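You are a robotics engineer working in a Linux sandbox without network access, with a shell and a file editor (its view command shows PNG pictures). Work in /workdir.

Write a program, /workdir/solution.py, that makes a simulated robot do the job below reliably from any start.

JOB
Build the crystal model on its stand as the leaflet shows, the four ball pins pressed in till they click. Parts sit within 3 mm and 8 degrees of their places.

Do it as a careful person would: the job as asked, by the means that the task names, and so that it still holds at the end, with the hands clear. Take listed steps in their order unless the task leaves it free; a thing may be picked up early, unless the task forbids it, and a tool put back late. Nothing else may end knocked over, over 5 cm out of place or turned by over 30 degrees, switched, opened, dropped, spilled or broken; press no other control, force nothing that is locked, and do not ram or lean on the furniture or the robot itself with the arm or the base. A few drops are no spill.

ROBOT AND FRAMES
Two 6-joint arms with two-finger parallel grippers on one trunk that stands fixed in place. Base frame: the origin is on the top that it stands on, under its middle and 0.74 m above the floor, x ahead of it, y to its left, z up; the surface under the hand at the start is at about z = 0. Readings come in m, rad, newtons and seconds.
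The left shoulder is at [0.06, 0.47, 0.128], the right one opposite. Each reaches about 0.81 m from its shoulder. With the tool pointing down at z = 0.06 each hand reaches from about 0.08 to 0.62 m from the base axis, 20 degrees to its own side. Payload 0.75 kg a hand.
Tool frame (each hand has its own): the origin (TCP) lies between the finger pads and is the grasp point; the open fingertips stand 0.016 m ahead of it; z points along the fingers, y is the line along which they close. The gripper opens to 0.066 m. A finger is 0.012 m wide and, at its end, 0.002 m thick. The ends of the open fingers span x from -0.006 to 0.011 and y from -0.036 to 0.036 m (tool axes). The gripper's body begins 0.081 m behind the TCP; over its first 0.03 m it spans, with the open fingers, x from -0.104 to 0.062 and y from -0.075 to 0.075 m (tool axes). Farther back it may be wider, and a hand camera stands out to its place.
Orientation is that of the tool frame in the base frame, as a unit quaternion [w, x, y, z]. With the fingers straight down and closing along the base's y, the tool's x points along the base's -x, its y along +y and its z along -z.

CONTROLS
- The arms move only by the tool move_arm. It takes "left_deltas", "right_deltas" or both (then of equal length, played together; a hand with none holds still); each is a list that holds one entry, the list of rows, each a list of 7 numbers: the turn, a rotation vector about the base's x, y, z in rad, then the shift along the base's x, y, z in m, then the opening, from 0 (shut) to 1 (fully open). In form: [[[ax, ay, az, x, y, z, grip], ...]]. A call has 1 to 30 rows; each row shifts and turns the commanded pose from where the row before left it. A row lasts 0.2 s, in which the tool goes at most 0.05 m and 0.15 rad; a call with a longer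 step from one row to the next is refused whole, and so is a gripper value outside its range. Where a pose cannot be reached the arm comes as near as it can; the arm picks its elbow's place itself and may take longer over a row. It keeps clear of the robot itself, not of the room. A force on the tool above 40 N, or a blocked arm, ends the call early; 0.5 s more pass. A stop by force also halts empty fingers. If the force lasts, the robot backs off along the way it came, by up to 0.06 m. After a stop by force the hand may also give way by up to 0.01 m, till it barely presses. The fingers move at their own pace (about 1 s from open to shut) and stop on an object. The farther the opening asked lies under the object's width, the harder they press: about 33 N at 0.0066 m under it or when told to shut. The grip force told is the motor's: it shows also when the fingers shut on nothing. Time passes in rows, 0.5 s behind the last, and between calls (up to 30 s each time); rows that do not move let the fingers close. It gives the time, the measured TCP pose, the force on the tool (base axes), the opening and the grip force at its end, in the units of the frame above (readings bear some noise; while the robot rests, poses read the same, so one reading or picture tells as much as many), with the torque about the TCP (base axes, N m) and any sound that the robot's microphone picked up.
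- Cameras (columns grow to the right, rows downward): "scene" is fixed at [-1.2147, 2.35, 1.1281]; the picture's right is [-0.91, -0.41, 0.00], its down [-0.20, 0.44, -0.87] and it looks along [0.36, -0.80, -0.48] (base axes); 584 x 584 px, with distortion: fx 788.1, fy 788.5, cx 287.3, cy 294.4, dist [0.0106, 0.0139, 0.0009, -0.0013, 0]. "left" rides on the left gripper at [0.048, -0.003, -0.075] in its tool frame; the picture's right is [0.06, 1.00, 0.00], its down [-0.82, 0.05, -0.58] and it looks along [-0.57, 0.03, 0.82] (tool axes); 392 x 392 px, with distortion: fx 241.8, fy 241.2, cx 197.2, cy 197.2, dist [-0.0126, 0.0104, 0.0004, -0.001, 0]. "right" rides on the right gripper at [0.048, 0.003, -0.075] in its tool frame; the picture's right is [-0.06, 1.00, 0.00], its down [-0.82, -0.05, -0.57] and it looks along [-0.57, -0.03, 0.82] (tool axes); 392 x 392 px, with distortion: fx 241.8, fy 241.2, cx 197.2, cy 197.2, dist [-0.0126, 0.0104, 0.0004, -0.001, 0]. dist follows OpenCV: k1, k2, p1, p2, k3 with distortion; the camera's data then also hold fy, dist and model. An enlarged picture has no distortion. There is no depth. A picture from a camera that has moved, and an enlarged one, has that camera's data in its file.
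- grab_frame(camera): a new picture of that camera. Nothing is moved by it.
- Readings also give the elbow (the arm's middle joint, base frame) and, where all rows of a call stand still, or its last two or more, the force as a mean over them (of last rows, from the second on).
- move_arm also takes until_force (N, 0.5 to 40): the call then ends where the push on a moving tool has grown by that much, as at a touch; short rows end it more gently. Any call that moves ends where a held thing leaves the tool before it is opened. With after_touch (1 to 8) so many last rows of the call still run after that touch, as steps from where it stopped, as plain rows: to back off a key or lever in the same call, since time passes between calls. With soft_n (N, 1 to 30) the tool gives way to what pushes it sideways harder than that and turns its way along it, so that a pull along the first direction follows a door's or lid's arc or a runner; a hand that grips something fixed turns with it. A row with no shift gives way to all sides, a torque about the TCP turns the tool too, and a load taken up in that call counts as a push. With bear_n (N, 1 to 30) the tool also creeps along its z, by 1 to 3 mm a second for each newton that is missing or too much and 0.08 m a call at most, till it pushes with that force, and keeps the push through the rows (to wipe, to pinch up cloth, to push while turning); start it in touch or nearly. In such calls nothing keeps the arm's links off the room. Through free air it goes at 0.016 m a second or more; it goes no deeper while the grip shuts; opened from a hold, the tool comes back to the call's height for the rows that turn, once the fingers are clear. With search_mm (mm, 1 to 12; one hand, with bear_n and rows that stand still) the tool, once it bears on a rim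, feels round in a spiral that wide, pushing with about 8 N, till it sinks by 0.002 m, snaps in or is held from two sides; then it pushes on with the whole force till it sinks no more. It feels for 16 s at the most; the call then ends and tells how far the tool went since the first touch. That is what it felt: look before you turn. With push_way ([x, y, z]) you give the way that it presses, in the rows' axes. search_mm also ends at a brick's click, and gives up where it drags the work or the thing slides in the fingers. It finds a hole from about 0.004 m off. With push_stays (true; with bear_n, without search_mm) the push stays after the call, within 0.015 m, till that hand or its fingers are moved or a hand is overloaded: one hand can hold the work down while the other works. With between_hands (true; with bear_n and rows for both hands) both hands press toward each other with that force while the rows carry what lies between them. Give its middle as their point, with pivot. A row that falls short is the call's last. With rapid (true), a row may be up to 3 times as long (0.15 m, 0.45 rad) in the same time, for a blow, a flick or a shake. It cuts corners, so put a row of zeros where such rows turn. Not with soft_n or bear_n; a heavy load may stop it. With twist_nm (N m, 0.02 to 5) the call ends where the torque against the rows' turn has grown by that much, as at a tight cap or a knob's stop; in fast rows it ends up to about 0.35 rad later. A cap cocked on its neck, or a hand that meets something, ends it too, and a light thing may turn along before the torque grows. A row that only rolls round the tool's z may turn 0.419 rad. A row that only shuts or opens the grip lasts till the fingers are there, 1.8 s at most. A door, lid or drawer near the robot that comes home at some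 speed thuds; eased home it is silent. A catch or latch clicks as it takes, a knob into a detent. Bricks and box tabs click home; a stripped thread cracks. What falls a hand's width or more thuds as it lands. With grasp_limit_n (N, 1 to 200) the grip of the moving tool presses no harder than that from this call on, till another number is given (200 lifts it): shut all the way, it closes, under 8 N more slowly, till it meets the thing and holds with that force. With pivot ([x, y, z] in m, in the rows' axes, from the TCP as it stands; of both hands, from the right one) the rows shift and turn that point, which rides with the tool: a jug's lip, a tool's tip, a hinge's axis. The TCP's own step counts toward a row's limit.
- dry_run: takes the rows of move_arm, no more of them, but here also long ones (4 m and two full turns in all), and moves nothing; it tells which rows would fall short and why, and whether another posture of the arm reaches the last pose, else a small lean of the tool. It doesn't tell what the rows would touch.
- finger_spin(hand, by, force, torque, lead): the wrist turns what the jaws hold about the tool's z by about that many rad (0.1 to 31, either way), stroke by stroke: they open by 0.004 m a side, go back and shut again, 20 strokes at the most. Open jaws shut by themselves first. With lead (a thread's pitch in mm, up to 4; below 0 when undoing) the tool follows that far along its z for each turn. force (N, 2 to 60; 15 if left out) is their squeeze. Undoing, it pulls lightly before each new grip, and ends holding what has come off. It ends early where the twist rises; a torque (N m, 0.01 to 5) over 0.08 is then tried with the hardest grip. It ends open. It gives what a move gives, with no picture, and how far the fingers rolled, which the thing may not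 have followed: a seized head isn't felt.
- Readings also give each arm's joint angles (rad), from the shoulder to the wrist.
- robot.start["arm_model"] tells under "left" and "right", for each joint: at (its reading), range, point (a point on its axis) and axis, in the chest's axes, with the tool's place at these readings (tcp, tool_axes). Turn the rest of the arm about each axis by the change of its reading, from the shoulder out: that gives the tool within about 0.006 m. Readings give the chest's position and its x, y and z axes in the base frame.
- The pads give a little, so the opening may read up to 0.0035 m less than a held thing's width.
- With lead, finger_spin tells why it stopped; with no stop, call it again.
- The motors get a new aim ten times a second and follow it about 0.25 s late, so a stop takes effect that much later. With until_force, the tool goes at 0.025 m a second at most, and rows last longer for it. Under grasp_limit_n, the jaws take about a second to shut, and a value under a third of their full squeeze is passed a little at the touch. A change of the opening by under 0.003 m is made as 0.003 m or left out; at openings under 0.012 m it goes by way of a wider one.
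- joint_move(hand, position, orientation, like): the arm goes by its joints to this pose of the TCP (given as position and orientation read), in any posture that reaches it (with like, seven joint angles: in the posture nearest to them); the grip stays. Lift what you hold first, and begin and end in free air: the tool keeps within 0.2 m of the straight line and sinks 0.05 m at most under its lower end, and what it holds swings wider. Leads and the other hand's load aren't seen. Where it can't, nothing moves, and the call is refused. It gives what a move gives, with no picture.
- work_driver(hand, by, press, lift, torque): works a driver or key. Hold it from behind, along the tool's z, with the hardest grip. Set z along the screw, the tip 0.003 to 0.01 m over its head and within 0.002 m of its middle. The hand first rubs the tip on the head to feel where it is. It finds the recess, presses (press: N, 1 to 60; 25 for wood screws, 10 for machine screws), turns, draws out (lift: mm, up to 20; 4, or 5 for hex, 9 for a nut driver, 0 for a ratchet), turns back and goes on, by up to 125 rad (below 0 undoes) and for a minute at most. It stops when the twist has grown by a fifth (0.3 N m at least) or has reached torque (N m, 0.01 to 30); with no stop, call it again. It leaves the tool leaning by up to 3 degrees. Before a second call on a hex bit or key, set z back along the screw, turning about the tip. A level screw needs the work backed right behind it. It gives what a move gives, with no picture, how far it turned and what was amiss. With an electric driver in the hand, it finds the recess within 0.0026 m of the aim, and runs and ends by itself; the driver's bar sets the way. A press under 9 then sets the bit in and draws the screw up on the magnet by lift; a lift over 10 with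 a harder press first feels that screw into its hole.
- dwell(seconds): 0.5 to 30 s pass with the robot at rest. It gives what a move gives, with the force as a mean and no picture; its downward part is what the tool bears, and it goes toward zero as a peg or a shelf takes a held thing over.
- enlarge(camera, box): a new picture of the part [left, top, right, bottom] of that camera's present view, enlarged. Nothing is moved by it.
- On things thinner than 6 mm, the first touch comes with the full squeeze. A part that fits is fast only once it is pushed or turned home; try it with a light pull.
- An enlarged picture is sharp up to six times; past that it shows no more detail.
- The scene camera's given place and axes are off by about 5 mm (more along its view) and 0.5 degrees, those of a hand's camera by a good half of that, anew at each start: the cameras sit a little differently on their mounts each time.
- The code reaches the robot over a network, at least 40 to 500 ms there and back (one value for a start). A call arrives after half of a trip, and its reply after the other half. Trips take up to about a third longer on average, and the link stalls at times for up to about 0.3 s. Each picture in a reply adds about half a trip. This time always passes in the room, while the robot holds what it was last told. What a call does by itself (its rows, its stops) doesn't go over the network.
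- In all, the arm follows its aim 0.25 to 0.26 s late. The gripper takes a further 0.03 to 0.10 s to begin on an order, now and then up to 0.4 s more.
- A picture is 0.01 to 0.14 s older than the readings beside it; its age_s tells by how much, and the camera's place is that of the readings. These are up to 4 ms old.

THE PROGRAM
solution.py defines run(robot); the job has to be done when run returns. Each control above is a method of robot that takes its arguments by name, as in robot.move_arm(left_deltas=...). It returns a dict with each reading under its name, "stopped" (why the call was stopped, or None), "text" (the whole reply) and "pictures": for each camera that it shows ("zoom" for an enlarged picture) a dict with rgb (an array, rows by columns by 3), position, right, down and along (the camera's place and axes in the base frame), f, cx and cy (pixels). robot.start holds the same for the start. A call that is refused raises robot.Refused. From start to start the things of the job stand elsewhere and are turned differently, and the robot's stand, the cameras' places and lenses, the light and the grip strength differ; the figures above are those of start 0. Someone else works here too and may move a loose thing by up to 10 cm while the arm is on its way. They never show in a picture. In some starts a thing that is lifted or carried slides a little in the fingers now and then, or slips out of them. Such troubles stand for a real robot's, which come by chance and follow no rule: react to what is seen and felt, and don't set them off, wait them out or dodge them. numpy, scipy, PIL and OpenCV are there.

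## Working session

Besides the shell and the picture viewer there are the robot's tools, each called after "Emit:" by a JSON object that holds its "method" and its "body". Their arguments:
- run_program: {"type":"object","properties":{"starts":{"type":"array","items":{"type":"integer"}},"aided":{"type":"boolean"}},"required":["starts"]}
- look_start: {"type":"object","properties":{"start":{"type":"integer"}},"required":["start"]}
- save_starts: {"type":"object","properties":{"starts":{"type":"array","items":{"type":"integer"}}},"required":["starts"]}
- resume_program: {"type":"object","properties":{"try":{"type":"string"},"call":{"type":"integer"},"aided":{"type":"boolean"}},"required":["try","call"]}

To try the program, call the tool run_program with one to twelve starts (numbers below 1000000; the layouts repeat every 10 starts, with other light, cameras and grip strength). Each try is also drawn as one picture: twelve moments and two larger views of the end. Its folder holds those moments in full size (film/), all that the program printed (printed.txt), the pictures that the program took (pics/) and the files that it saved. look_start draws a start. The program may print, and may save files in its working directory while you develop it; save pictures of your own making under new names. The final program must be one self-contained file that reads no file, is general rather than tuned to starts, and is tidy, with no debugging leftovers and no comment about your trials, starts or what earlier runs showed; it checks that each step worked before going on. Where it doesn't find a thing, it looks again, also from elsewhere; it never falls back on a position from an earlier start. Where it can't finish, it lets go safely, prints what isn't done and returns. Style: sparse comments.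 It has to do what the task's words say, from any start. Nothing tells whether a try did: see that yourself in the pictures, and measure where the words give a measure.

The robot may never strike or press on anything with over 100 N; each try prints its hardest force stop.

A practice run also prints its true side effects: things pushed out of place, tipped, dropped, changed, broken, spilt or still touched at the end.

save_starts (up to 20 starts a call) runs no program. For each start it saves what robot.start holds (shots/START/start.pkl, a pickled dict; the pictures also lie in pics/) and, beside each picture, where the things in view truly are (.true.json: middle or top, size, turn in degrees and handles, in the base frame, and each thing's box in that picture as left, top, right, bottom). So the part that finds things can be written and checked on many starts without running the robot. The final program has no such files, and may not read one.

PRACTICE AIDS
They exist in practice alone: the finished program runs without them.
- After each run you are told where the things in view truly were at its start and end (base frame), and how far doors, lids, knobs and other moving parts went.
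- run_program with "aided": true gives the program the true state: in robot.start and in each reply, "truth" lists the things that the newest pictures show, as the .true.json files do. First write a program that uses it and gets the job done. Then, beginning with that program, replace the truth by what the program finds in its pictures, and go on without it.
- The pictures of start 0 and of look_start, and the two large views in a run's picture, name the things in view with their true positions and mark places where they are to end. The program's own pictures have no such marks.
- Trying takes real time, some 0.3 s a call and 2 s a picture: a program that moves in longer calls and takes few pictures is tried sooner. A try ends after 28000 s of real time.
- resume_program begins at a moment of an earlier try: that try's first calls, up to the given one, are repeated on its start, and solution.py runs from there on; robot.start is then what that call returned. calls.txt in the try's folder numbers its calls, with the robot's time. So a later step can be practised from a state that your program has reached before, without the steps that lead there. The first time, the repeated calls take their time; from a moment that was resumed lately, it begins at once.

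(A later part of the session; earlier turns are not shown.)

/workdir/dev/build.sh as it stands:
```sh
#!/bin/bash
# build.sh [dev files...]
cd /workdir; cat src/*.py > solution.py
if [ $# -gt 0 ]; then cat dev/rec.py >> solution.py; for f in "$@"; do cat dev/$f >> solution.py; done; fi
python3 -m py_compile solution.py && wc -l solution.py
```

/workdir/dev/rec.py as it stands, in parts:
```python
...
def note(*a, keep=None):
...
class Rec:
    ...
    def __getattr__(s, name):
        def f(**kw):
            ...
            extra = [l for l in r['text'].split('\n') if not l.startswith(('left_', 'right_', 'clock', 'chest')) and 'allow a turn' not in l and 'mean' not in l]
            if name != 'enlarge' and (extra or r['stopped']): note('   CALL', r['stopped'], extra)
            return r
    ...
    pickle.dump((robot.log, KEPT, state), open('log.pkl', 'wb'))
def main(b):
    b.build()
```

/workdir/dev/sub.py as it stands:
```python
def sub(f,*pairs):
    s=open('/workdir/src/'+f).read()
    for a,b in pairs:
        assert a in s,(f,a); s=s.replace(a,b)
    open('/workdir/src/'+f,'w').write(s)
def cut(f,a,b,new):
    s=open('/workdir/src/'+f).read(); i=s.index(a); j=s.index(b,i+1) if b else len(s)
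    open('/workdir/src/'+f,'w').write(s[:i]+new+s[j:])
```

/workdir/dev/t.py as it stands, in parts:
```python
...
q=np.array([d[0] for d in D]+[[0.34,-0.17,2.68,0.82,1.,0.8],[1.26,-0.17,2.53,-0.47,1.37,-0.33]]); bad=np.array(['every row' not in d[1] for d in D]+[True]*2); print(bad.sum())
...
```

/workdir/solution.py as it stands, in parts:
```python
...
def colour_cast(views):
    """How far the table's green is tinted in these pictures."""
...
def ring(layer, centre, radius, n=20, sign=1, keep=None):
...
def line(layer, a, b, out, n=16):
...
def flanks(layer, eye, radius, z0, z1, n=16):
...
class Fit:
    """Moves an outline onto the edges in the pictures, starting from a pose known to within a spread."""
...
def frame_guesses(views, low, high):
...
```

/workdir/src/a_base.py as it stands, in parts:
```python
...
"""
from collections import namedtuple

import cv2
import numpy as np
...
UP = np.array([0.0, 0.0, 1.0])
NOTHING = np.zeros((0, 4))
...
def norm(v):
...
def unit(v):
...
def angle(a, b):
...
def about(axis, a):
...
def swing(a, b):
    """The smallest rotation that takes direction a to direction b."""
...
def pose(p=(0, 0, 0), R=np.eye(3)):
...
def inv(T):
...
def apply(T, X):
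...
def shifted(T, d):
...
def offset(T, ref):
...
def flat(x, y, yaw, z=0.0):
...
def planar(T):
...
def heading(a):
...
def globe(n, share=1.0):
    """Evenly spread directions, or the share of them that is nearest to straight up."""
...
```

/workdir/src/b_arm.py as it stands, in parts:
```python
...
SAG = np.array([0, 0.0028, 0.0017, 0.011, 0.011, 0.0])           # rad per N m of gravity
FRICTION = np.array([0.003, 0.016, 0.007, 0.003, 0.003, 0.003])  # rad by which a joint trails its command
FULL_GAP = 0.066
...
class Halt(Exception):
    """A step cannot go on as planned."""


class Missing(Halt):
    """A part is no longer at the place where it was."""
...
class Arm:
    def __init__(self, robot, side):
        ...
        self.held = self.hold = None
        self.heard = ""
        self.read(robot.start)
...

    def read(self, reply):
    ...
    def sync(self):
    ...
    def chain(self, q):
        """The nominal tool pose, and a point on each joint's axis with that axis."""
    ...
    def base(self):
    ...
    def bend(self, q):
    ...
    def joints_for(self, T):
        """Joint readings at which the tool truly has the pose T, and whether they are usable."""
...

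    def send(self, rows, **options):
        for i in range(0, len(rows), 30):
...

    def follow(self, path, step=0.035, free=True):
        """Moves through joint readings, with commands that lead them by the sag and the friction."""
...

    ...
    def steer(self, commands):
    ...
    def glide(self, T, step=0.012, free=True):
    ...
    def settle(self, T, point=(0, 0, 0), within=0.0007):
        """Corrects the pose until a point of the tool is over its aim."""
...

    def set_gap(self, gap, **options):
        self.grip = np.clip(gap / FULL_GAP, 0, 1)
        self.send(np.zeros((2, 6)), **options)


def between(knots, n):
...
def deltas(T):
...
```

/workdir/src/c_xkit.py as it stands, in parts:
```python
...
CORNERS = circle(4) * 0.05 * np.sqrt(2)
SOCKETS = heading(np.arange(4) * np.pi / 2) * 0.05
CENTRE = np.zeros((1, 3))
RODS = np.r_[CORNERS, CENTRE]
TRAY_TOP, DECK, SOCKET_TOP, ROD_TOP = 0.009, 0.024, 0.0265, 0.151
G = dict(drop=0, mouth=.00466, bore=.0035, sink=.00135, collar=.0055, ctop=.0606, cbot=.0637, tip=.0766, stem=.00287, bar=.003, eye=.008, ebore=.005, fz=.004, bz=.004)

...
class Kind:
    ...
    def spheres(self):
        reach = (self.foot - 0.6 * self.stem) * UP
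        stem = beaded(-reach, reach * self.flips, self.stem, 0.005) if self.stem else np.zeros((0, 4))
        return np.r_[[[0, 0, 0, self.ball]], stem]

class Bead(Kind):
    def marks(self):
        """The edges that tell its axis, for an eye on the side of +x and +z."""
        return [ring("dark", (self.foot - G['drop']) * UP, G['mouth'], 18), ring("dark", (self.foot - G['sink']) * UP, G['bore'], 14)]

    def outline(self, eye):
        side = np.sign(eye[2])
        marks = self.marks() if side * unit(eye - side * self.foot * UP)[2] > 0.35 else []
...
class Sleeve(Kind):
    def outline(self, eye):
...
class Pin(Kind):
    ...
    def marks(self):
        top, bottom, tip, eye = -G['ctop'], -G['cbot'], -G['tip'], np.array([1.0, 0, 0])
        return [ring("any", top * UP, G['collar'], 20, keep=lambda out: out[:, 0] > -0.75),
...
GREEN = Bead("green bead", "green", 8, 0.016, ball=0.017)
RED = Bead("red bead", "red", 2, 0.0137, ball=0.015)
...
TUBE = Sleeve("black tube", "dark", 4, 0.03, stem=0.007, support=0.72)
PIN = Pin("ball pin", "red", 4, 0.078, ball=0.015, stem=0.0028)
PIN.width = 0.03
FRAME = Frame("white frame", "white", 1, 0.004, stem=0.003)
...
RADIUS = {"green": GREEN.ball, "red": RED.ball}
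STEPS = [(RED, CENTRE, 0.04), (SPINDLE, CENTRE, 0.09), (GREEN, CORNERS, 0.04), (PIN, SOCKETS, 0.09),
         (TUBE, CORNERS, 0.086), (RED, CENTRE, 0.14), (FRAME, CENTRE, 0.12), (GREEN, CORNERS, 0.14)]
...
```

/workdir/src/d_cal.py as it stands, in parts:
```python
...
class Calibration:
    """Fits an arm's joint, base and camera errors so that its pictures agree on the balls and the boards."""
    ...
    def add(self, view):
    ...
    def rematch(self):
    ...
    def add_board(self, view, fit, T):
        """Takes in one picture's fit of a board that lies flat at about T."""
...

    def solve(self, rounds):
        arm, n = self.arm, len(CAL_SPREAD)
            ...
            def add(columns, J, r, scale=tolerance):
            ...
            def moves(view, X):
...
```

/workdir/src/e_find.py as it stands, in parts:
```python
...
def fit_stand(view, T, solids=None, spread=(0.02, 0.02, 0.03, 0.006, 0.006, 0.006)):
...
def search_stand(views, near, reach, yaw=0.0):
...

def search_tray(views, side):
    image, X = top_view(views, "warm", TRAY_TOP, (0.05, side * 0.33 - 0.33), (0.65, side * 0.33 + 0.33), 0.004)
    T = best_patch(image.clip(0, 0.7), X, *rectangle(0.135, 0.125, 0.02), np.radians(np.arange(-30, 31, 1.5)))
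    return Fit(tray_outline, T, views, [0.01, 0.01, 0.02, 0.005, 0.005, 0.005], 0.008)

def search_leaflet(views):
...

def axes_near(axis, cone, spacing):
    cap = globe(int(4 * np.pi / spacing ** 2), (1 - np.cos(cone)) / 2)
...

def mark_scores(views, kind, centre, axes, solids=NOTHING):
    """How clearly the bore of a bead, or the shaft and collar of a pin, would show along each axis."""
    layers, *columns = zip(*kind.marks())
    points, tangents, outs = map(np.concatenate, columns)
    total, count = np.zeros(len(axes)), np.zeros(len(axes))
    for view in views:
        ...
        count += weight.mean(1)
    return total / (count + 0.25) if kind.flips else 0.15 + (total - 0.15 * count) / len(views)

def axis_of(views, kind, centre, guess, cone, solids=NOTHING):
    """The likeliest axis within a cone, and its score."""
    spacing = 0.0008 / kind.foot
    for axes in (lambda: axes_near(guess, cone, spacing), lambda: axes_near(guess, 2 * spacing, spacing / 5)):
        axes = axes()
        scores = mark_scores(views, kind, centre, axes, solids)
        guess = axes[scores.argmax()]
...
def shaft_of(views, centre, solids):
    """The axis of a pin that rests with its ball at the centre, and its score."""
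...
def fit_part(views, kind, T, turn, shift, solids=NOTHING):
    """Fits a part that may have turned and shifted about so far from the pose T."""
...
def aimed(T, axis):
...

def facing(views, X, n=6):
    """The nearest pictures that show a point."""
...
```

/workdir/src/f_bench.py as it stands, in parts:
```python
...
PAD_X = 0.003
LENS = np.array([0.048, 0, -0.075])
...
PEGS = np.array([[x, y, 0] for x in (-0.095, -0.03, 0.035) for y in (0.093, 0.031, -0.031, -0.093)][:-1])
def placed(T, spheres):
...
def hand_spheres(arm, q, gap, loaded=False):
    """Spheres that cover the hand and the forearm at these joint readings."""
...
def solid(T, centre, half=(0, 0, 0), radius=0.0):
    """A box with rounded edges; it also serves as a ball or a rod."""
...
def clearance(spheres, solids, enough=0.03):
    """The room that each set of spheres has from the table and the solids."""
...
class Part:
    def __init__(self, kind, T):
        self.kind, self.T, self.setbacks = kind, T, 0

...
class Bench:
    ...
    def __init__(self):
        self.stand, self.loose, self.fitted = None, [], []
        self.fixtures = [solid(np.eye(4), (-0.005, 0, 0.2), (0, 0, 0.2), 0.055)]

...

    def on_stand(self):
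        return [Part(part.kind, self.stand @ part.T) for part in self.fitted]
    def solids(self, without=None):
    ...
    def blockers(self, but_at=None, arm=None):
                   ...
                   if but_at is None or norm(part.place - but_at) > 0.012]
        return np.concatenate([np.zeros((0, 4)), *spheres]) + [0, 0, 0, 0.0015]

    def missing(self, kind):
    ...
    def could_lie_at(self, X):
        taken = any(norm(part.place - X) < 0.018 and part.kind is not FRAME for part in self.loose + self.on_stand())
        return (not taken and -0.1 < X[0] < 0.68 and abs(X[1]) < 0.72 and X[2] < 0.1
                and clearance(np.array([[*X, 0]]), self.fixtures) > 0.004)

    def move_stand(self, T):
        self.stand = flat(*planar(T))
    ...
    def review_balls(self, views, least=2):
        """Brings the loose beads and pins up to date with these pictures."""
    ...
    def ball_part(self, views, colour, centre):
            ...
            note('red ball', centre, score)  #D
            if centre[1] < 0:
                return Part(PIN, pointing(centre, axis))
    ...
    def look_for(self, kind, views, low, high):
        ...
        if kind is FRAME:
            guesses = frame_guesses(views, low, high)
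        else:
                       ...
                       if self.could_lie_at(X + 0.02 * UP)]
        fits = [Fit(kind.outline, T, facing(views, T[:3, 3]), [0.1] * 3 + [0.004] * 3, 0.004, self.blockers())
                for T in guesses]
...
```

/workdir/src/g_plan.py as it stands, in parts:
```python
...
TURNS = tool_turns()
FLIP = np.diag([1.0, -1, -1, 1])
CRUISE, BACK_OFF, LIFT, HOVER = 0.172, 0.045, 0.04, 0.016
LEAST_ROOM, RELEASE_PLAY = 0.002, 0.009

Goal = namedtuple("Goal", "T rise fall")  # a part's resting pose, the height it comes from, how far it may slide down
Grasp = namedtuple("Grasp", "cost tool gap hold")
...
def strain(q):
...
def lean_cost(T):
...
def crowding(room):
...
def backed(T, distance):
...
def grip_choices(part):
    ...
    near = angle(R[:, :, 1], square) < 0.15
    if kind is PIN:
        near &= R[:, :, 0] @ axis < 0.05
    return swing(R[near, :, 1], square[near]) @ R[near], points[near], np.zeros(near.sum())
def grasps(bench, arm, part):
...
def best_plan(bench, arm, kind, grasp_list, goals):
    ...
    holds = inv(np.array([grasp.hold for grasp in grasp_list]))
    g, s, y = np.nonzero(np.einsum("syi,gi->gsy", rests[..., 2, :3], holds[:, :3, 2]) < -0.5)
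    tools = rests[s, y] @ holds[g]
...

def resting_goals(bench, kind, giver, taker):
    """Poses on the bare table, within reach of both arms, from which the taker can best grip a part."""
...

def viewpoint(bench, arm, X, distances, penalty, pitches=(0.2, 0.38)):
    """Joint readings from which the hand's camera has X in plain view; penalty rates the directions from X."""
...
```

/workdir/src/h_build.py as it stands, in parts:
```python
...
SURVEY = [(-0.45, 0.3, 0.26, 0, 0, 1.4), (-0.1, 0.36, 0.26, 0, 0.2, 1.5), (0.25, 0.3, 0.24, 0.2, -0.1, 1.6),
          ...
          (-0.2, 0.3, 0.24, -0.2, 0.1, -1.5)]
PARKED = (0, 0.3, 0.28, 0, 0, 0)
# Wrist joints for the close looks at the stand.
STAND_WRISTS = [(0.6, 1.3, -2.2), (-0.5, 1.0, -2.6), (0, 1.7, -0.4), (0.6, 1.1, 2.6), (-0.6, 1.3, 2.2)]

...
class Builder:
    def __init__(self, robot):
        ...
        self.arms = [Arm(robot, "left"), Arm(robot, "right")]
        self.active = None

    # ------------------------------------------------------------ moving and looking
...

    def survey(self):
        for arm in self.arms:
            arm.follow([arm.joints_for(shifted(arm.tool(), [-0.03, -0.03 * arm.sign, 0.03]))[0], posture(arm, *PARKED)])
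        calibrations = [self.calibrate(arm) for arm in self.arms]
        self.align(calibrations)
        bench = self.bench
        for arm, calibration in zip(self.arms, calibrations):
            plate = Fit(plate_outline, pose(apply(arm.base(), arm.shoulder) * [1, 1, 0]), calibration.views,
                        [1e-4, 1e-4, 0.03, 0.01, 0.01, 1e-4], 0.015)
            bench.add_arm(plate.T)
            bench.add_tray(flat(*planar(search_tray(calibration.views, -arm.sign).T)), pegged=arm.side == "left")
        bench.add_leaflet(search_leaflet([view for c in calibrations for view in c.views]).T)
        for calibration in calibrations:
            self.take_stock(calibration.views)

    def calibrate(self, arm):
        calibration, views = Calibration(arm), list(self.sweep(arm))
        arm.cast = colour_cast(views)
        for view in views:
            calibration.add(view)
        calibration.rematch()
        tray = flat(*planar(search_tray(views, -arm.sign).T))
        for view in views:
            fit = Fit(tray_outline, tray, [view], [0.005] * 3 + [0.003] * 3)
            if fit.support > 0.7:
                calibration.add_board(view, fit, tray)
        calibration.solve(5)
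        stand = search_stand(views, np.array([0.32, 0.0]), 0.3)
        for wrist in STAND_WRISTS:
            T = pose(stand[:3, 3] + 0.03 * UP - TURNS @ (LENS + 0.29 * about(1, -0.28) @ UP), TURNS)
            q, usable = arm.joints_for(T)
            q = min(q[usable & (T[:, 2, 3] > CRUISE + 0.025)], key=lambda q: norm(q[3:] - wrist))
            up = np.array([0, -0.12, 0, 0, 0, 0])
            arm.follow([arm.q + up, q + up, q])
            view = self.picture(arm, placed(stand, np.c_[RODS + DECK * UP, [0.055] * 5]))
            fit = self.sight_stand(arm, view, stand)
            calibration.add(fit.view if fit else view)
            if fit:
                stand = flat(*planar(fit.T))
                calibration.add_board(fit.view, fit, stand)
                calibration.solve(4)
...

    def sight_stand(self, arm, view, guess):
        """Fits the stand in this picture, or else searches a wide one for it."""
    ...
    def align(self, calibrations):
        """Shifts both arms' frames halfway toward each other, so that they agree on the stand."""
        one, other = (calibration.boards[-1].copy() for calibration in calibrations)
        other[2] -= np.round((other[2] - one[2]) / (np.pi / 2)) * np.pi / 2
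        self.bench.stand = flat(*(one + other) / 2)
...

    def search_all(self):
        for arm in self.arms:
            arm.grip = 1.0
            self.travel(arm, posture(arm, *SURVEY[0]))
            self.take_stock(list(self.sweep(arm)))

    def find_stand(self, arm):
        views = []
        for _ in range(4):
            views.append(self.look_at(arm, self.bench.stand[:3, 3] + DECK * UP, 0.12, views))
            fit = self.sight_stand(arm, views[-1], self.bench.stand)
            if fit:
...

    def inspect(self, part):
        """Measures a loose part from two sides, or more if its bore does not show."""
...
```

View /workdir/v/a.png

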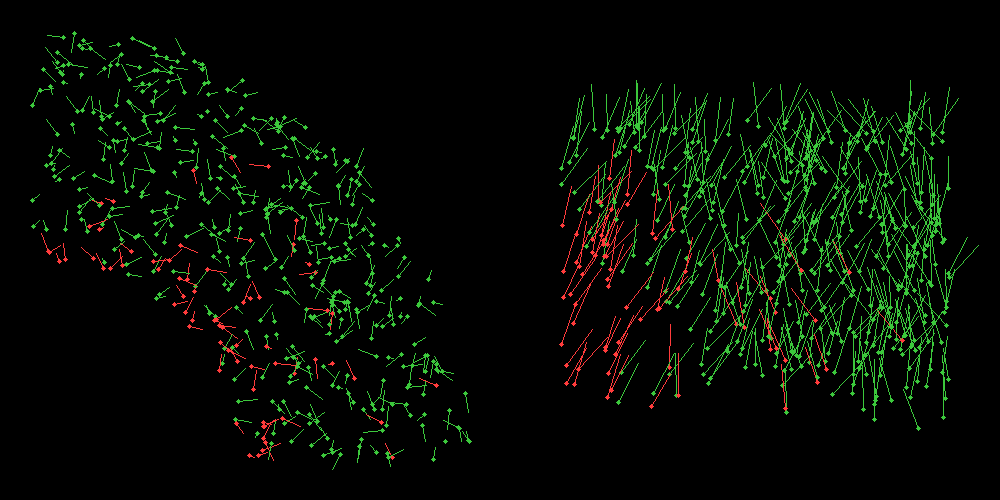

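```bash
cd /workdir; head -9 dev/t.py | grep -v print\(C > dev/t2.py; cat >> dev/t2.py <<'EOF'
from scipy.optimize import minimize
T=T[near];bad=bad[near];q=q[near]; rng=np.random.default_rng(0)
def marg(x):
    x=x.reshape(-1,5); X=apply(T,x[:,:3])-a.shoulder*[1,1,0]-x[:,3:4]*UP
    return norm(X)-x[:,4]
def loss(x,s): 
    m=marg(x).min(1); return np.sum(np.logaddexp(0,np.where(bad,m,-m)/s)*np.where(bad,3,1))+10*np.sum(x.reshape(-1,5)[:,:4]**2)
for k in (2,3,4):
    best=None
    for t in range(12):
        x=np.c_[rng.uniform(-.08,.05,k),rng.uniform(-.05,.05,k),rng.uniform(-.14,0,k),rng.uniform(0,.1,k),np.zeros(k)]; x[:,4]=np.percentile(marg(x),5,axis=0); x=x.ravel()
        for s in (.005,.001): o=minimize(loss,x,args=(s,),method='L-BFGS-B'); x=o.x
        if best is None or o.fun<best.fun: best=o
    m=marg(best.x); print(k,round(best.fun),((m.min(1)<0)!=bad).sum(),m.min(1)[bad].max()); print(best.x.reshape(-1,5),(m<0).sum(0))
X=apply(inv(T),a.shoulder*[1,1,0]); far=bad&(norm(T[:,:2,3]-a.shoulder[:2])>.15); print(np.c_[q,X][far].round(2))
EOF
python3 dev/t2.py
```

```text
69
base 468 69 mast 234 0
2 320 35 0.008848239973998279
[[-0.011  0.006 -0.073  0.02   0.196]
 [ 0.012 -0.017  0.023  0.012  0.128]] [75 46]
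3 226 32 0.006141625775733434
[[-0.002 -0.017  0.017 -0.     0.141]
 [ 0.017  0.041 -0.036  0.037  0.14 ]
 [-0.013 -0.001 -0.106 -0.042  0.243]] [53 27 31]
4 196 30 0.007900563063249516
[[ 0.033  0.045 -0.037  0.04   0.129]
 [ 0.008 -0.018  0.003  0.024  0.141]
 [-0.04   0.056  0.019  0.021  0.101]
 [-0.016  0.005 -0.129 -0.005  0.227]] [23 53 13 21]
[[ 0.3  -0.58  2.73  0.02  0.82 -1.28  0.06  0.17  0.02]
 [-0.26 -0.4   2.76  0.78  1.02  0.81 -0.09 -0.16 -0.02]
 [ 0.66 -0.19  2.7  -0.82  0.96 -0.84 -0.1   0.17 -0.03]
 [ 0.8  -0.34  2.69 -0.23  0.75 -1.65 -0.08  0.17  0.01]
 [ 1.38 -0.56  2.92 -0.99  1.01  0.73  0.12  0.13 -0.06]
 [ 1.2  -0.8   2.86 -0.75  0.87  0.06  0.11  0.17 -0.04]
 [ 1.59 -0.42  2.79 -0.76  1.05  0.24  0.08  0.16 -0.02]
 [-0.46 -0.21  2.64  0.66  1.29 -0.32  0.08 -0.15  0.02]
 [ 1.65 -0.26  2.67 -0.88  1.13 -1.72 -0.22  0.01 -0.03]
 [ 0.82 -0.34  2.86 -1.27  0.77  0.28  0.05  0.2  -0.1 ]
 [ 0.21 -0.51  2.83  0.71  0.75 -1.09  0.19  0.01 -0.03]
 [ 0.97 -0.05  2.59 -0.69  1.21  0.12  0.07  0.17  0.01]
 [ 0.75 -0.64  2.84 -0.82  0.88 -0.56 -0.04  0.2  -0.04]
 [-0.06 -0.41  2.87  1.05  0.95  0.49 -0.09 -0.17 -0.07]
 [ 0.57 -0.54  2.83  0.68  0.78 -2.26  0.06  0.18 -0.03]
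 [ 0.34 -0.17  2.68  0.82  1.    0.8  -0.1  -0.18 -0.02]
 [ 1.26 -0.17  2.53 -0.47  1.37 -0.33  0.    0.15  0.07]]
```

```bash
cd /workdir; cat > dev/e.py <<'EOF'
from sub import *
# ---- kit
sub('c_xkit.py',('''[ring("dark", (self.foot - G['drop']) * UP, G['mouth'], 18), ring("dark", (self.foot - G['sink']) * UP, G['bore'], 14)]''',
 '''[ring("dark", self.foot * UP, 0.00466, 18), ring("dark", (self.foot - 0.00135) * UP, 0.0035, 14)]'''),
 ("drop=0, mouth=.00466, bore=.0035, sink=.00135, collar=.0055, ctop=.0606, cbot=.0637, tip=.0766, stem=.00287, ",""),
 ("ball=0.015, stem=0.0028)","ball=0.015, stem=0.00287)"),("if self.stem else np.zeros((0, 4))","if self.stem else NOTHING"))
cut('c_xkit.py',"        top, bottom, tip, eye = -G","    def outline(self, eye):\n        ball =",'''        top, bottom, tip, eye = -0.0606, -0.0637, -0.0766, heading(0)
        return [ring("any", top * UP, 0.0055, 20, keep=lambda out: out @ eye > -0.75),
                ring("any", bottom * UP, 0.0055, 20, keep=lambda out: out @ eye > 0),
                ring("any", tip * UP, self.stem, 12, keep=lambda out: out @ eye > 0),
                *flanks("any", eye, self.stem, top + 0.007, -0.018, 8),
                *flanks("any", eye, self.stem, tip + 0.001, tip + 0.006, 3)]

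''')
# ---- find
sub('e_find.py',("0.15 + (total - 0.15 * count) / len(views)","0.08 + (total - 0.08 * count) / len(views)"),
 ("    layers, *columns = zip(*kind.marks())\n    points, tangents, outs = map(np.concatenate, columns)\n","    points, tangents, outs = (np.concatenate([line[i] for line in kind.marks()]) for i in (1, 2, 3))\n"),
 ('''    for axes in (lambda: axes_near(guess, cone, spacing), lambda: axes_near(guess, 2 * spacing, spacing / 5)):
        axes = axes()
''','''    for cone, spacing in ((cone, spacing), (2 * spacing, spacing / 5)):
        axes = globe(int(4 * np.pi / spacing ** 2), (1 - np.cos(cone)) / 2) @ swing(UP, guess).T
'''))
cut('e_find.py','def axes_near','def mark_scores','')
sub('e_find.py',('def facing(','''def fit_held(view, kind, T, grip, cone):
    """The pose of a part that may have slid or turned about the grip, and whether it shows clearly."""
    if kind.layer not in RADIUS:
        turns = cone * np.array([0, -0.25, 0.25, -0.5, 0.5, -0.8, 0.8])
        fits = [fit_part([view], kind, grip @ pose(R=about(1, turn)) @ inv(grip) @ T, 0.06, 0.003) for turn in turns]
        fit = max(fits, key=lambda fit: fit.support - 0.3 * norm(offset(fit.T, T)[:3]))
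        fit = fit_part([view], kind, fit.T, 0.03, 0.001)
        note("held fit", fit.support, fit.points, np.array([f.support for f in fits]))  #D
        return (fit.T, True) if fit.support > 0.55 else (T, False)
    fit = fit_part([view], kind, T, 0, 0.008 * cone)
    if fit.support < 0.45:
        return T, False
    axis, score = axis_of([view], kind, fit.T[:3, 3], T[:3, 2], cone)
    note("held axis", fit.support, score)  #D
    return (aimed(fit.T, axis), True) if score > 0.38 else (fit.T, False)


def facing('''))
# ---- arm
cut('b_arm.py','    def send(self','    def follow','''    def rows(self, moves):
        return {self.side + "_deltas": [[[*map(float, move), float(self.grip)] for move in moves]]}

    def send(self, moves):
        for i in range(0, len(moves), 30):
            try:
                reply = self.robot.move_arm(**self.rows(moves[i:i + 30]))
                self.read(reply)
                self.clicked |= "snap" in reply["text"] or "click" in reply["text"]
                trouble = reply["stopped"] or "out of reach" in reply["text"] and "out of reach"
            except self.robot.Refused as refusal:
                trouble = f"refused, {refusal}"
            if trouble:
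                self.sync()
                raise Halt(f"the {self.side} arm's move ended early: {trouble}")

    def can_follow(self, path):
        qs = between([self.command, *path], 30 // len(path))
        try:
            return "fall short" not in self.robot.dry_run(**self.rows(deltas(self.chain(qs)[0])))["text"]
        except self.robot.Refused:
            return False

''')
sub('b_arm.py',('self.heard = ""','self.clicked = False'),('''    def set_gap(self, gap, **options):
        self.grip = np.clip(gap / FULL_GAP, 0, 1)
        self.send(np.zeros((2, 6)), **options)
''','''    def set_gap(self, gap):
        self.grip = np.clip(gap / FULL_GAP, 0, 1)
        self.send(np.zeros((2, 6)))

    def push_down(self, point):
        """Winds up the soft joints, step by step, for a straight push at a point of the tool till something clicks."""
        T, joints, axes = self.chain(self.q + self.bend(self.q))
        start, levers = self.command, np.sum(np.cross(apply(T, point) - joints, -UP) * axes, 1)
        for force in range(4, 48, 4):
            if self.clicked or norm(self.force) > 37:
                break
            self.steer([start + force * levers * GIVE])
            note("push", force, self.force, (self.chain(self.q + self.bend(self.q))[0] - T)[:3, 3] * 1000)  #D
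        self.steer([start])
'''),("FRICTION = np","GIVE = np.array([0, 0.004, 0.0027, 0.015, 0.015, 0.0])           # rad per N m of a push\nFRICTION = np"))
# ---- bench
cut('f_bench.py','        self.fixtures = [solid(np.eye(4)','    def on_stand','''        self.furniture = {"mast": [solid(np.eye(4), (-0.005, 0, 0.2), (0, 0, 0.2), 0.055)]}

    @property
    def fixtures(self):
        return sum(self.furniture.values(), [])

    def set_arm(self, side, T):
        plate = [solid(T @ flat(0, 0, k * np.pi / 4), (0, 0, 0), (0.1025, 0.0425, 0.018)) for k in range(4)]
        self.furniture["arm", side] = plate + [solid(T, (0, 0, 0.07), (0, 0, 0.05), 0.07)]

    def set_tray(self, side, T):
        """The beads' tray on the left has pegs; the other has a rack and two rests."""
        if side == "left":
            fittings = [solid(T, peg, (0, 0, 0.021), 0.0028) for peg in PEGS]
        else:
            fittings = [solid(T, (x, -0.035, 0), (0.005, 0.07, 0.0165)) for x in (0.017, 0.073)]
            fittings.append(solid(T, (-0.1, -0.027, 0), (0.015, 0.089, 0.0255)))
        self.furniture["tray", side] = fittings + [solid(T, (0, 0, 0), (0.135, 0.125, TRAY_TOP - 0.0015))]

    def set_leaflet(self, T):
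        self.furniture["leaflet"] = [solid(T @ pose(R=about(1, 0.3)), (0.04, 0, 0.15), (0.042, 0.212, 0.16)),
                                     solid(T, (0.1, 0, 0), (0.08, 0.212, 0.06))]

''')
sub('f_bench.py',("if centre[1] < 0:","if score > 0.125:"),("and X[2] < 0.1\n","and X[2] < highest\n"),("np.zeros((0, 4))","NOTHING"),
 ("        return (not taken and","        highest = ROD_TOP if norm(X[:2] - self.stand[:2, 3]) < 0.08 else 0.1\n        return (not taken and"))
# ---- plan
sub('g_plan.py',("holds[:, :3, 2]) < -0.5)","holds[:, :3, 2]) < -0.58)"),
('''def resting_goals(bench, kind, giver, taker):''','''def resting_goals(bench, kind, giver, taker, hold=None):'''),
('''    if kind is PIN:
        rests = [''','''    if hold is not None:
        hanging = FLIP @ pose(R=hold[:3, :3])
        spheres = placed(hanging, kind.spheres())
        rests = [flat(*spots.T[:2], away + np.pi, (spheres[:, 3] - spheres[:, 2]).max()) @ hanging]
    elif kind is PIN:
        rests = ['''),
('''def viewpoint(''','''def pressing_pose(bench, arms, ball):
    """An arm and a tool pose that set both fingertips on top of a ball."""
    R, options = TURNS[TURNS[:, 2, 2] < -0.9], []
    T = pose(ball - R @ PRESSED, R)
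    for rank, arm in enumerate(arms):
        q, usable = arm.joints_for(np.array([T, shifted(T, 0.03 * UP)]))
        room = clearance(hand_spheres(arm, q[0], PRESS_GAP), bench.solids()) * usable.all(0)
        cost = rank + 8 * lean_cost(T) + 2 * strain(q).max(0) + crowding(room - 0.005) + 0.1 * norm(q[0] - arm.q)
        options.append((cost.min(), rank, arm, T[cost.argmin()]))
    if not np.isfinite(min(options)[0]):
        raise Halt("the pin cannot be reached from above")
    return min(options)[2:]


def viewpoint('''),
("LEAST_ROOM, RELEASE_PLAY = 0.002, 0.009\n","LEAST_ROOM, RELEASE_PLAY = 0.002, 0.009\nPRESS_GAP, PRESSED = 0.008, np.array([PAD_X, 0, 0.0305])  # the opening, and the ball's place under the fingertips\n"))
# ---- build
cut('h_build.py','    def survey(self):','    def sight_stand','''    def survey(self):
        for arm in self.arms:
            arm.follow([arm.joints_for(shifted(arm.tool(), [-0.03, -0.03 * arm.sign, 0.03]))[0], posture(arm, *PARKED)])
        calibrations = [self.calibrate(arm) for arm in self.arms]
        self.align(calibrations)
        for arm, calibration in zip(self.arms, calibrations):
            plate = Fit(plate_outline, pose(apply(arm.base(), arm.shoulder) * [1, 1, 0]), calibration.views,
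                        [1e-4, 1e-4, 0.03, 0.01, 0.01, 1e-4], 0.015)
            self.bench.set_arm(arm.side, plate.T)
            self.bench.set_tray(arm.side, search_tray(calibration.views))
        self.bench.set_leaflet(search_leaflet([view for c in calibrations for view in c.views]).T)
        for calibration in calibrations:
            self.take_stock(calibration.views)

    def calibrate(self, arm):
        calibration, views = Calibration(arm), list(self.sweep(arm))
        arm.cast = colour_cast(views)
        for view in views:
            calibration.add(view)
        calibration.rematch()
        tray = search_tray(views)
        for view in views:
            fit = Fit(tray_outline, tray, [view], [0.005] * 3 + [0.003] * 3)
            if fit.support > 0.7:
                calibration.add_board(view, fit, tray)
        calibration.solve(5)
        stand, sightings = search_stand(views, np.array([0.32, 0.0]), 0.3), 0
        for wrist in 2 * STAND_WRISTS:
            fit = self.circle_stand(arm, stand, wrist)
            if fit:
                stand, sightings = flat(*planar(fit.T)), sightings + 1
                calibration.add(fit.view)
                calibration.add_board(fit.view, fit, stand)
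                calibration.solve(4)
            if sightings == len(STAND_WRISTS):
                break
        calibration.rematch()
        arm.follow([arm.q + RAISED, posture(arm, *PARKED)])
        if sightings < 2:
            raise Halt("the stand was not found")
        return calibration

    def circle_stand(self, arm, stand, wrist):
        T = pose(stand[:3, 3] + 0.03 * UP - TURNS @ (LENS + 0.29 * about(1, -0.28) @ UP), TURNS)
        q, usable = arm.joints_for(T)
        q = min(q[usable & (T[:, 2, 3] > CRUISE + 0.025)], key=lambda q: norm(q[3:] - wrist))
        arm.follow([arm.q + RAISED, q + RAISED, q])
        return self.sight_stand(arm, self.picture(arm, placed(stand, np.c_[RODS + DECK * UP, [0.055] * 5])), stand)

''')
sub('h_build.py',("PARKED = (0, 0.3, 0.28, 0, 0, 0)\n","PARKED = (0, 0.3, 0.28, 0, 0, 0)\nRAISED = np.array([0, -0.12, 0, 0, 0, 0])\n"),
('''        one, other = (calibration.boards[-1].copy() for calibration in calibrations)
''','''        states = [calibration.last_board() for calibration in calibrations]
        for i, wrist in zip((0, 1, 0, 1), STAND_WRISTS):
            arm = self.arms[i]
            fit = self.circle_stand(arm, flat(*states[i]), wrist)
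            arm.follow([arm.q + RAISED, posture(arm, *PARKED)])
            if fit and norm(offset(fit.T, flat(*states[i]))[2:5] * [0.1, 1, 1]) < 0.004:
                break
            states[i] = planar(fit.T) if fit else states[i]
        one, other = states
'''))
sub('d_cal.py',("    def solve(self","    def last_board(self):\n        return self.boards[self.board_sightings[-1][1]].copy()\n\n    def solve(self"))
sub('e_find.py',("def search_tray(views, side):\n","def search_tray(views):\n    side = -views[0].arm.sign\n"),
 ("    return Fit(tray_outline, T, views, [0.01, 0.01, 0.02, 0.005, 0.005, 0.005], 0.008)","    return flat(*planar(Fit(tray_outline, T, views, [0.01, 0.01, 0.02, 0.005, 0.005, 0.005], 0.008).T))"))
cut('h_build.py','    def search_all','    def find_stand','''    def search_all(self):
        self.find_stand(self.arm_for(self.bench.stand[:3, 3]))
        for arm in self.arms:
            arm.grip = 1.0
            self.travel(arm, posture(arm, *SURVEY[0]))
            views = list(self.sweep(arm))
            self.bench.set_tray(arm.side, search_tray(views))
            self.take_stock(views)
        self.search_near(self.bench.stand[:3, 3])

''')
cut('h_build.py','    def inspect(self',None,'''    def inspect(self, part, arm):
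        """Measures a loose part from two sides, or from more until its axis shows."""
        views, wanted = [], None
        while len(views) < 6:
            spheres = placed(part.T, part.kind.spheres())[:, :3]
            middle = (spheres.mean(0) + part.place) / 2
            views.append(self.look_at(arm, middle, max(0.06, norm(spheres - middle).max() + 0.035), views, wanted))
            if len(views) < 2:
                continue
            self.bench.review_balls(views)
            blockers = self.bench.blockers(part.place)
            fit = fit_part(views, part.kind, part.T, 0.08, 0.001 if part.kind.layer in RADIUS else 0.003, blockers)
            note("inspect", part.kind.name, fit.T[:3, 3] * 1000, fit.T[:3, 2], fit.support, keep=("inspect", part.kind, fit.T, views))  #D
            if part not in self.bench.loose or fit.support < 0.45 and len(views) > 2:
                self.bench.loose = [other for other in self.bench.loose if other is not part]
                raise Missing(part.place)
            if fit.support < 0.45:
                continue
            part.T = fit.T
            if part.kind.layer not in RADIUS:
                return
            if part.kind.layer == "red":
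                axis, score = shaft_of(views, part.place, blockers)
                note("shaft", axis, score)  #D
                if score > 0.2:
                    part.kind, part.T = PIN, aimed(part.T, axis)
                    return
            bead = GREEN if part.kind is GREEN else RED
            axis, score = axis_of(views, bead, part.place, UP, np.pi / 2)
            sight = max((unit(view.eye - part.place) @ axis for view in views), key=abs)
            note("bore", axis, score, sight)  #D
            wanted = axis * np.sign(sight) if score > 0.3 and wanted is None else None
            if score > 0.42 and (abs(sight) > 0.6 or wanted is None):
                part.kind, part.T = bead, aimed(part.T, axis)
                return
        raise Halt(f"a {part.kind.name} could not be made out")

    def plan_for(self, part, goals):
        """A way straight to the stand, or else to a place on the table from which there is one."""
        bench, kind = self.bench, part.kind
        options = {arm: grasps(bench, arm, part) for arm in self.arms}
        bench.loose.remove(part)
        try:
            plans = [self.reachable_plan(arm, kind, options[arm], goals) for arm in self.arms]
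            direct = min(filter(None, plans), key=lambda plan: plan.cost, default=None)
            if direct and direct.cost < 7:
                return direct
            takers = sorted(self.arms, key=lambda arm: min(norm(goal.T[:3, 3] - arm.shoulder) for goal in goals))
            for taker, giver in ((taker, giver) for taker in takers for giver in takers if options[giver]):
                for rest in resting_goals(bench, kind, giver, taker):
                    first = self.reachable_plan(giver, kind, options[giver], [rest])
                    second = first and best_plan(bench, taker, kind, grasps(bench, taker, Part(kind, rest.T)), goals)
                    if second and (not direct or max(first.cost, second.cost) < direct.cost - 2):
                        return first
            if not direct:
                raise Halt(f"no way was found to take a {kind.name} to the stand")
            return direct
        finally:
            bench.loose.append(part)

    def reachable_plan(self, arm, kind, options, goals):
        """The best plan whose grasp the robot itself allows; others are struck from the options."""
        while plan := best_plan(self.bench, arm, kind, options, goals):
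            tool = plan.grasp.tool
            above, there = arm.joints_for(np.array([backed(tool, BACK_OFF), shifted(tool, -0.003 * UP)]))[0]
            if arm.can_follow([above + 2 * RAISED, above, there]):
                return plan
            note("refused grasp", there)  #D
            options[:] = [grasp for grasp in options if norm(offset(grasp.tool, tool)[:3]) > 0.12]
        return None

    def pick(self, part, arm, grasp):
        kind, tool = part.kind, grasp.tool
        self.use(arm)
        arm.set_gap(grasp.gap)
        self.travel(arm, arm.joints_for(backed(tool, BACK_OFF))[0])
        view = self.picture(arm, placed(part.T, kind.spheres() + [0, 0, 0, 0.008]))
        fit = fit_part([view], kind, part.T, 0.01, 0.002, self.bench.blockers(part.place))
        note("last look", fit.support, offset(fit.T, part.T) * 1000, keep=("last", kind, fit.T, [view]))  #D
        if fit.support < 0.5:
            part.doubted_by = arm
            raise Halt(f"the {kind.name} is no longer where it was")
        tool = shifted(tool, (fit.T[:3, 3] - part.place) * [1, 1, 0.5])
        arm.glide(backed(tool, 0.012))
        arm.glide(tool, 0.006)
        arm.settle(tool, within=0.0012)
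        arm.held, arm.hold, self.attempts = kind, grasp.hold, 0
        arm.set_gap(0)
        note("gripped", arm.gap * 1000, offset(arm.tool(), tool) * 1000, arm.force)  #D
        if abs(arm.gap - kind.width + 0.001) > 0.0036:
            self.release(arm)
            arm.glide(backed(tool, BACK_OFF))
            raise Halt(f"the fingers missed the {kind.name}")
        self.bench.loose.remove(part)
        arm.glide(shifted(tool, LIFT * UP))

    def measure_hold(self, arm, cones=(0.45, 1.2)):
        """Finds how the part sits in the fingers, and tells whether that showed clearly."""
        kind, T = arm.held, arm.tool() @ arm.hold
        if arm.gap < kind.width - 0.005:
            raise Halt(f"the {kind.name} has left the fingers")
        for cone in cones:
            view = self.picture(arm, placed(T, kind.spheres() + [0, 0, 0, 0.008 + 0.4 * cone * kind.foot]))
            found, clear = fit_held(view, kind, T, arm.tool() @ pose([PAD_X, 0, 0.006]), cone)
            note("hold", clear, offset(inv(arm.tool()) @ found, inv(arm.tool()) @ T) * 1000, keep=("hold", kind, found, [view]))  #D
            arm.hold = inv(arm.tool()) @ found
            if clear:
                return True
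        return False

    # ------------------------------------------------------------ setting down

    def hover(self, arm, plan):
        return arm.joints_for(shifted(plan.T, plan.goal.rise * UP) @ inv(arm.hold))[0]

    def plan_held(self, arm, goals):
        return best_plan(self.bench, arm, arm.held, [Grasp(0, None, None, arm.hold)], goals)

    def lower(self, arm, T, height, step=0.012, free=True):
        tool = shifted(T, height * UP) @ inv(arm.hold)
        arm.glide(tool, step, free)
        return tool

    def release(self, arm):
        gap, arm.held = arm.held.width + RELEASE_PLAY, None
        arm.set_gap(gap)

    def put_down(self, arm, goal=None):
        """Lays the held part on the table: at the goal if it can, or else wherever there is room."""
        bench, kind = self.bench, arm.held
        self.measure_hold(arm, (0.45,))
        goals = chain([goal] * bool(goal), resting_goals(bench, kind, arm, arm), resting_goals(bench, kind, arm, arm, arm.hold))
        plan = next(filter(None, (self.plan_held(arm, [goal]) for goal in goals)), None)
        if not plan:
            raise Halt(f"there is no room to put the {kind.name} down")
        self.travel(arm, self.hover(arm, plan))
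        self.measure_hold(arm, (0.45,))
        self.lower(arm, plan.T, 0.008)
        self.lower(arm, plan.T, -0.001, 0.006, False)
        note("put down", plan.T[:3, 3], offset(arm.tool() @ arm.hold, plan.T) * 1000, arm.force)  #D
        self.release(arm)
        bench.loose.append(Part(kind, plan.T, -0.8))
        arm.glide(shifted(arm.tool(), LIFT * UP))

    def goals(self, kind, seats):
        entry = (SOCKET_TOP if kind is PIN else ROD_TOP) + kind.foot - seats[0][2]
        fall = 0.0 if kind in (PIN, FRAME) else np.clip(entry - 0.025, 0, 0.07)
        return [Goal(self.bench.stand @ pose(seat), entry + HOVER, fall) for seat in seats]

    def mount(self, arm, seats):
        """Threads the held part on its rod, or sets it in its socket, and lets go."""
        bench, kind = self.bench, arm.held
        self.attempts += 1
        clear = self.measure_hold(arm)
        if kind is PIN or not clear:
            self.find_stand(arm)
            clear = self.measure_hold(arm) or clear or isinstance(kind, Bead)
        plan = self.plan_held(arm, self.goals(kind, seats))
        if not plan or not clear or self.attempts > 4:
            return self.put_down(arm)
        self.travel(arm, self.hover(arm, plan))
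        self.measure_hold(arm)
        seat, entry = inv(bench.stand) @ plan.T, plan.goal.rise - HOVER
        T = self.stand_below(arm) @ seat
        feet = CORNERS if kind is FRAME else CENTRE - kind.foot * UP
        self.line_up(arm, T, entry, feet)
        self.lower(arm, T, entry - 0.012, 0.006, False)
        self.measure_hold(arm, (0.45,))
        miss = apply(inv(T) @ arm.tool() @ arm.hold, feet) - feet
        note("entered", (miss - entry * UP) * 1000, arm.force)  #D
        if miss[:, 2].max() > entry - 0.0035 or norm(miss[:, :2]).max() > 0.004:
            arm.glide(shifted(arm.tool(), 0.025 * UP))
            raise Halt(f"the {kind.name} did not go on")
        self.lower(arm, T, plan.fall + (-0.002 if kind is PIN else 0.001), 0.012, False)
        note("down", plan.fall, offset(arm.tool() @ arm.hold, T) * 1000, arm.force)  #D
        self.release(arm)
        part = Part(kind, bench.stand @ seat)
        bench.loose.append(part)
        arm.glide(shifted(T, max(plan.goal.rise, 0.03) * UP) @ inv(arm.hold), 0.02)
        self.finish(part, seat[:3, 3], [self.picture(arm, placed(T, kind.spheres() + [0, 0, 0, 0.015]))])

    def stand_below(self, arm):
        """The stand's pose as this hand sees it from where it hovers."""
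        view, blockers = self.picture(arm), self.bench.blockers(arm=arm)
        fit = fit_stand(view, self.bench.stand, blockers, (0.002, 0.002, 0.01, 0.002, 0.002, 0.0007))
        note("hover stand", fit.support, fit.points, fit.hits, offset(fit.T, self.bench.stand) * 1000, keep=("stand", None, fit.T, [view]))  #D
        if fit.support > 0.5:
            self.bench.move_stand(fit.T)
            return fit.T
        if self.attempts < 2:
            self.find_stand(arm)
            raise Halt("the stand was not where it had been")
        return self.bench.stand

    def line_up(self, arm, T, entry, feet):
        """Brings the part's feet just above their places, anew if it slides in the fingers meanwhile."""
        for _ in range(3):
            before = apply(arm.hold, feet)
            arm.settle(self.lower(arm, T, entry + 0.005), before)
            self.measure_hold(arm, (0.45,))
            if norm(apply(arm.hold, feet) - before).max() < 0.0015:
                break

    def finish(self, part, seat, views):
        """Presses a pin home, and checks that the part has come to rest in its seat."""
        bench, kind = self.bench, part.kind
        if kind is PIN:
            self.press(part)
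            views = [self.picture(self.active, np.array([[*part.place, 0.03]]))]
        T = aimed(pose(apply(bench.stand, seat), part.T[:3, :3]), UP * np.sign(part.T[2, 2]))
        bench.loose.remove(part)
        for _ in range(4):
            if views:
                fit = fit_part(views[-2:], kind, T, 0.03, 0.002, bench.blockers())
                note("seated", fit.support, fit.points, offset(fit.T, T) * 1000, keep=("seated", kind, fit.T, views))  #D
                if fit.support > 0.55 and norm(offset(fit.T, T)[3:]) < 0.003:
                    return bench.fitted.append(Part(kind, inv(bench.stand) @ T))
            views = views + [self.look_at(self.arm_for(T[:3, 3]), T[:3, 3], 0.09, views)]
        raise Missing(T[:3, 3])

    def press(self, part):
        arm, tool = pressing_pose(self.bench, sorted(self.arms, key=lambda arm: arm is not self.active), part)
        clicked = any(each.clicked for each in self.arms)
        self.travel(arm, arm.joints_for(shifted(tool, 0.03 * UP))[0])
        views = [self.picture(arm, np.array([[*part.place, 0.035]]))]
        fit = fit_part(views, PIN, shifted(part.T, 0.004 * UP), 0, 0.003, self.bench.blockers(part.place))
        note("pin top", fit.support, offset(fit.T, part.T)[3:] * 1000, keep=("top", PIN, fit.T, views))  #D
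        if fit.support < 0.5:
            self.bench.loose.remove(part)
            raise Missing(part.place)
        arm.set_gap(PRESS_GAP)
        arm.clicked = clicked
        over = shifted(tool, 0.5 * (fit.T[:3, 3] - part.place) * [1, 1, 0] + 0.013 * UP)
        arm.glide(over)
        arm.settle(over, PRESSED, 0.001)
        arm.glide(tool, 0.006, False)
        try:
            arm.push_down(PRESSED)
        finally:
            arm.glide(shifted(tool, 0.03 * UP))
        if not arm.clicked and part.setbacks < 2:
            raise Halt("the pin did not click")

    # ------------------------------------------------------------ the steps

    def open_seats(self, places, z):
        return [seat for seat in places + z * UP if all(norm(part.place - seat) > 0.005 for part in self.bench.fitted)]

    def advance(self, kind, seats):
        """Does the next thing that brings a part of this kind to one of the seats."""
        bench, arm = self.bench, self.active
        if arm and arm.held and arm.gap < arm.held.width - 0.005:
            self.release(arm)
            self.lost = arm.tool()[:3, 3]
        if arm and arm.held:
            return self.mount(arm, seats)
        if self.lost is not None:
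            place, self.lost = self.lost, None
            return self.search_near(place)
        parts = [part for part in bench.loose if part.kind.layer == kind.layer]
        for part, seat in product(parts, seats):
            if part.kind is kind and norm((part.place - apply(bench.stand, seat)) * [1, 1, 0.5]) < 0.008:
                part.T, part.setbacks = pose(apply(bench.stand, seat), part.T[:3, :3]), part.setbacks + 1
                return self.finish(part, seat, [])
        part = min(parts, default=None,
                   key=lambda part: part.setbacks + 2.5 * (part.kind is not kind) + norm(part.place - bench.stand[:3, 3]))
        if not part or (part.kind is not kind or part.setbacks > 2) and bench.missing(kind) > 0 and not self.searched:
            self.searched = True
            return self.search_all()
        part.setbacks += 1
        self.inspect(part, part.doubted_by or self.arm_for(part.place))
        if part.kind is not kind or bench.threaded(part):
            return
        goals = self.goals(kind, seats)
        plan = self.plan_for(part, goals)
        note("plan", plan.arm.side, plan.cost, plan.grasp.cost, "lean", np.degrees(angle(plan.grasp.tool[:3, 2], -UP)), plan.grasp.hold[:3, 2], plan.grasp.hold[:3, 3] * 1000, plan.grasp.gap, plan.T[:3, 3], plan.fall)  #D
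        self.searched = self.arms[0].clicked = self.arms[1].clicked = False
        self.pick(part, plan.arm, plan.grasp)
        if not any(plan.goal is goal for goal in goals):
            self.put_down(plan.arm, plan.goal)

    def build(self):
        self.survey()
        for kind, places, z in STEPS:
            trouble = f"no {kind.name} was found"
            for _ in range(8 * len(places) + 12):
                seats = self.open_seats(places, z)
                if not seats:
                    break
                note("====", kind.name, len(seats))  #D
                try:
                    self.advance(kind, seats)
                except Halt as halt:
                    note("HALT", halt)  #D
                    trouble, self.lost = halt, halt.place
            else:
                raise Halt(trouble)

    def withdraw(self):
        """Lays down whatever is still held, and takes the hands away."""
        for _ in range(3):
            try:
                if self.active and self.active.held:
                    gone = self.active.gap < self.active.held.width - 0.005
                    self.release(self.active) if gone else self.put_down(self.active)
                return self.use(None)
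            except Halt as halt:
                print(f"While withdrawing: {halt}.")


def run(robot):
    builder = Builder(robot)
    try:
        builder.build()
    except Halt as halt:
        left = [f"{len(seats)} x {kind.name}" for kind, *where in STEPS if (seats := builder.open_seats(*where))]
        print(f"Stopped, because {halt}. Not fitted: {', '.join(left)}.")
    finally:
        builder.withdraw()
''')
sub('g_plan.py',("def pressing_pose(bench, arms, ball):","def pressing_pose(bench, arms, pin):"),("on top of a ball.","on top of a pin's ball."),("pose(ball - R @ PRESSED, R)","pose(pin.place - R @ PRESSED, R)"),("PRESS_GAP), bench.solids())","PRESS_GAP), bench.solids(pin))"))
sub('b_arm.py',('''planned."""
''','''planned."""
    place = None
'''))
sub('a_base.py',("from collections import namedtuple\n","from collections import namedtuple\nfrom itertools import chain, product\n"))
sub('f_bench.py',('''    def __init__(self, kind, T):
        self.kind, self.T, self.setbacks = kind, T, 0''','''    def __init__(self, kind, T, setbacks=0):
        self.kind, self.T, self.setbacks, self.doubted_by = kind, T, setbacks, None'''),
('''    def move_stand(''','''    def threaded(self, part):
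        """Whether a loose part is on a rod or in a socket, where it cannot simply be picked up."""
        x = apply(inv(self.stand), part.place)
        holds = SOCKETS if part.kind is PIN else CENTRE if part.kind is FRAME else RODS
        return norm(x[:2] - holds[:, :2]).min() < 0.006 and (part.kind is not PIN or x[2] > 0.08)

    def move_stand('''))
EOF
(cd dev; python3 e.py)
python3 - <<'EOF'
s=open('/workdir/dev/rec.py').read()
s=s.replace("if name != 'enlarge' and","if name not in ('enlarge', 'dry_run') and").replace("note('   CALL', r['stopped'], extra)","note('   CALL', extra)")
s=s.replace("def main(b):\n    b.build()\n","def main(b):\n    try: b.build()\n    except Halt as h: print('STOPPED', h); note('STOPPED', h)\n    b.withdraw()\n").replace("[-500:]","[-300:]")
open('/workdir/dev/rec.py','w').write(s)
EOF
dev/build.sh x_none.py; python3 -m pyflakes solution.py 2>&1 | head
```

```text
1994 solution.py
python3.13: No module named pyflakes
```

```bash
cd /workdir; cat > dev/e.py <<'EOF'
from sub import *
sub('h_build.py',("        self.active = None\n","        self.active = self.lost = None\n        self.attempts, self.searched = 0, False\n"),
 ("        if arm.gap < kind.width - 0.005:\n","        if arm.has_lost():\n"),
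 ("if arm and arm.held and arm.gap < arm.held.width - 0.005:","if arm and arm.has_lost():"),
 ('''                if self.active and self.active.held:
                    gone = self.active.gap < self.active.held.width - 0.005
                    self.release(self.active) if gone else self.put_down(self.active)
''','''                if self.active and self.active.has_lost():
                    self.release(self.active)
                if self.active and self.active.held:
                    self.put_down(self.active)
'''),
 ('''            else:
                raise Halt(trouble)''','''            if self.open_seats(places, z):
                raise Halt(trouble)'''),
 ("        if kind is PIN:\n            self.press(part)","        if kind is PIN and not any(arm.clicked for arm in self.arms):\n            self.press(part)"),
 ("        clicked = any(each.clicked for each in self.arms)\n",""),("        arm.clicked = clicked\n",""),
 ("                    return bench.fitted.append(","                    self.arms[0].clicked = self.arms[1].clicked = False\n                    return bench.fitted.append("))
sub('b_arm.py',("    def set_gap(","    def has_lost(self):\n        return self.held and self.gap < max(self.held.width - 0.0055, 0.0015)\n\n    def set_gap("))
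sub('f_bench.py',("            guesses = frame_guesses(views, low, high)","            guesses = list(frame_guesses(views, low, high))"),
 ("        fits = [Fit(kind.outline, T, facing","        guesses += [self.stand @ pose(seat) for step, places, z in STEPS if step is kind for seat in places + z * UP]\n        fits = [Fit(kind.outline, T, facing"))
EOF
(cd dev; python3 e.py); cat > dev/names.py <<'EOF'
import ast,builtins,symtable,sys
src=open('/workdir/solution.py').read(); top=symtable.symtable(src,'s','exec')
defined={s.get_name() for s in top.get_symbols() if s.is_assigned() or s.is_imported() or s.is_namespace()}|set(dir(builtins)); used=set()
def walk(t):
    for s in t.get_symbols():
        if s.is_referenced() and (s.is_global() or t is top):
            used.add(s.get_name())
            if s.get_name() not in defined: print('UNDEFINED',s.get_name(),t.get_name())
    for c in t.get_children(): walk(c)
walk(top); print('unused:',sorted(defined-used-set(dir(builtins))))
tree=ast.parse(src); attrs={n.attr for n in ast.walk(tree) if isinstance(n,ast.Attribute) and isinstance(n.ctx,ast.Store)}|{n.name for n in ast.walk(tree) if isinstance(n,ast.FunctionDef)}|{n.id for n in ast.walk(tree) if isinstance(n,ast.Name) and isinstance(n.ctx,ast.Store)}
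print('attrs?',sorted({n.attr for n in ast.walk(tree) if isinstance(n,ast.Attribute) and isinstance(n.value,(ast.Name,ast.Attribute)) and getattr(n.value,'id',getattr(n.value,'attr',''))in('self','arm','bench','part','kind','view','fit','plan','active') and n.attr not in attrs}))
EOF
echo 'python3 dev/names.py' >> dev/build.sh; dev/build.sh x_none.py
```

```text
1999 solution.py
unused: ['run']
attrs? ['sum']
```

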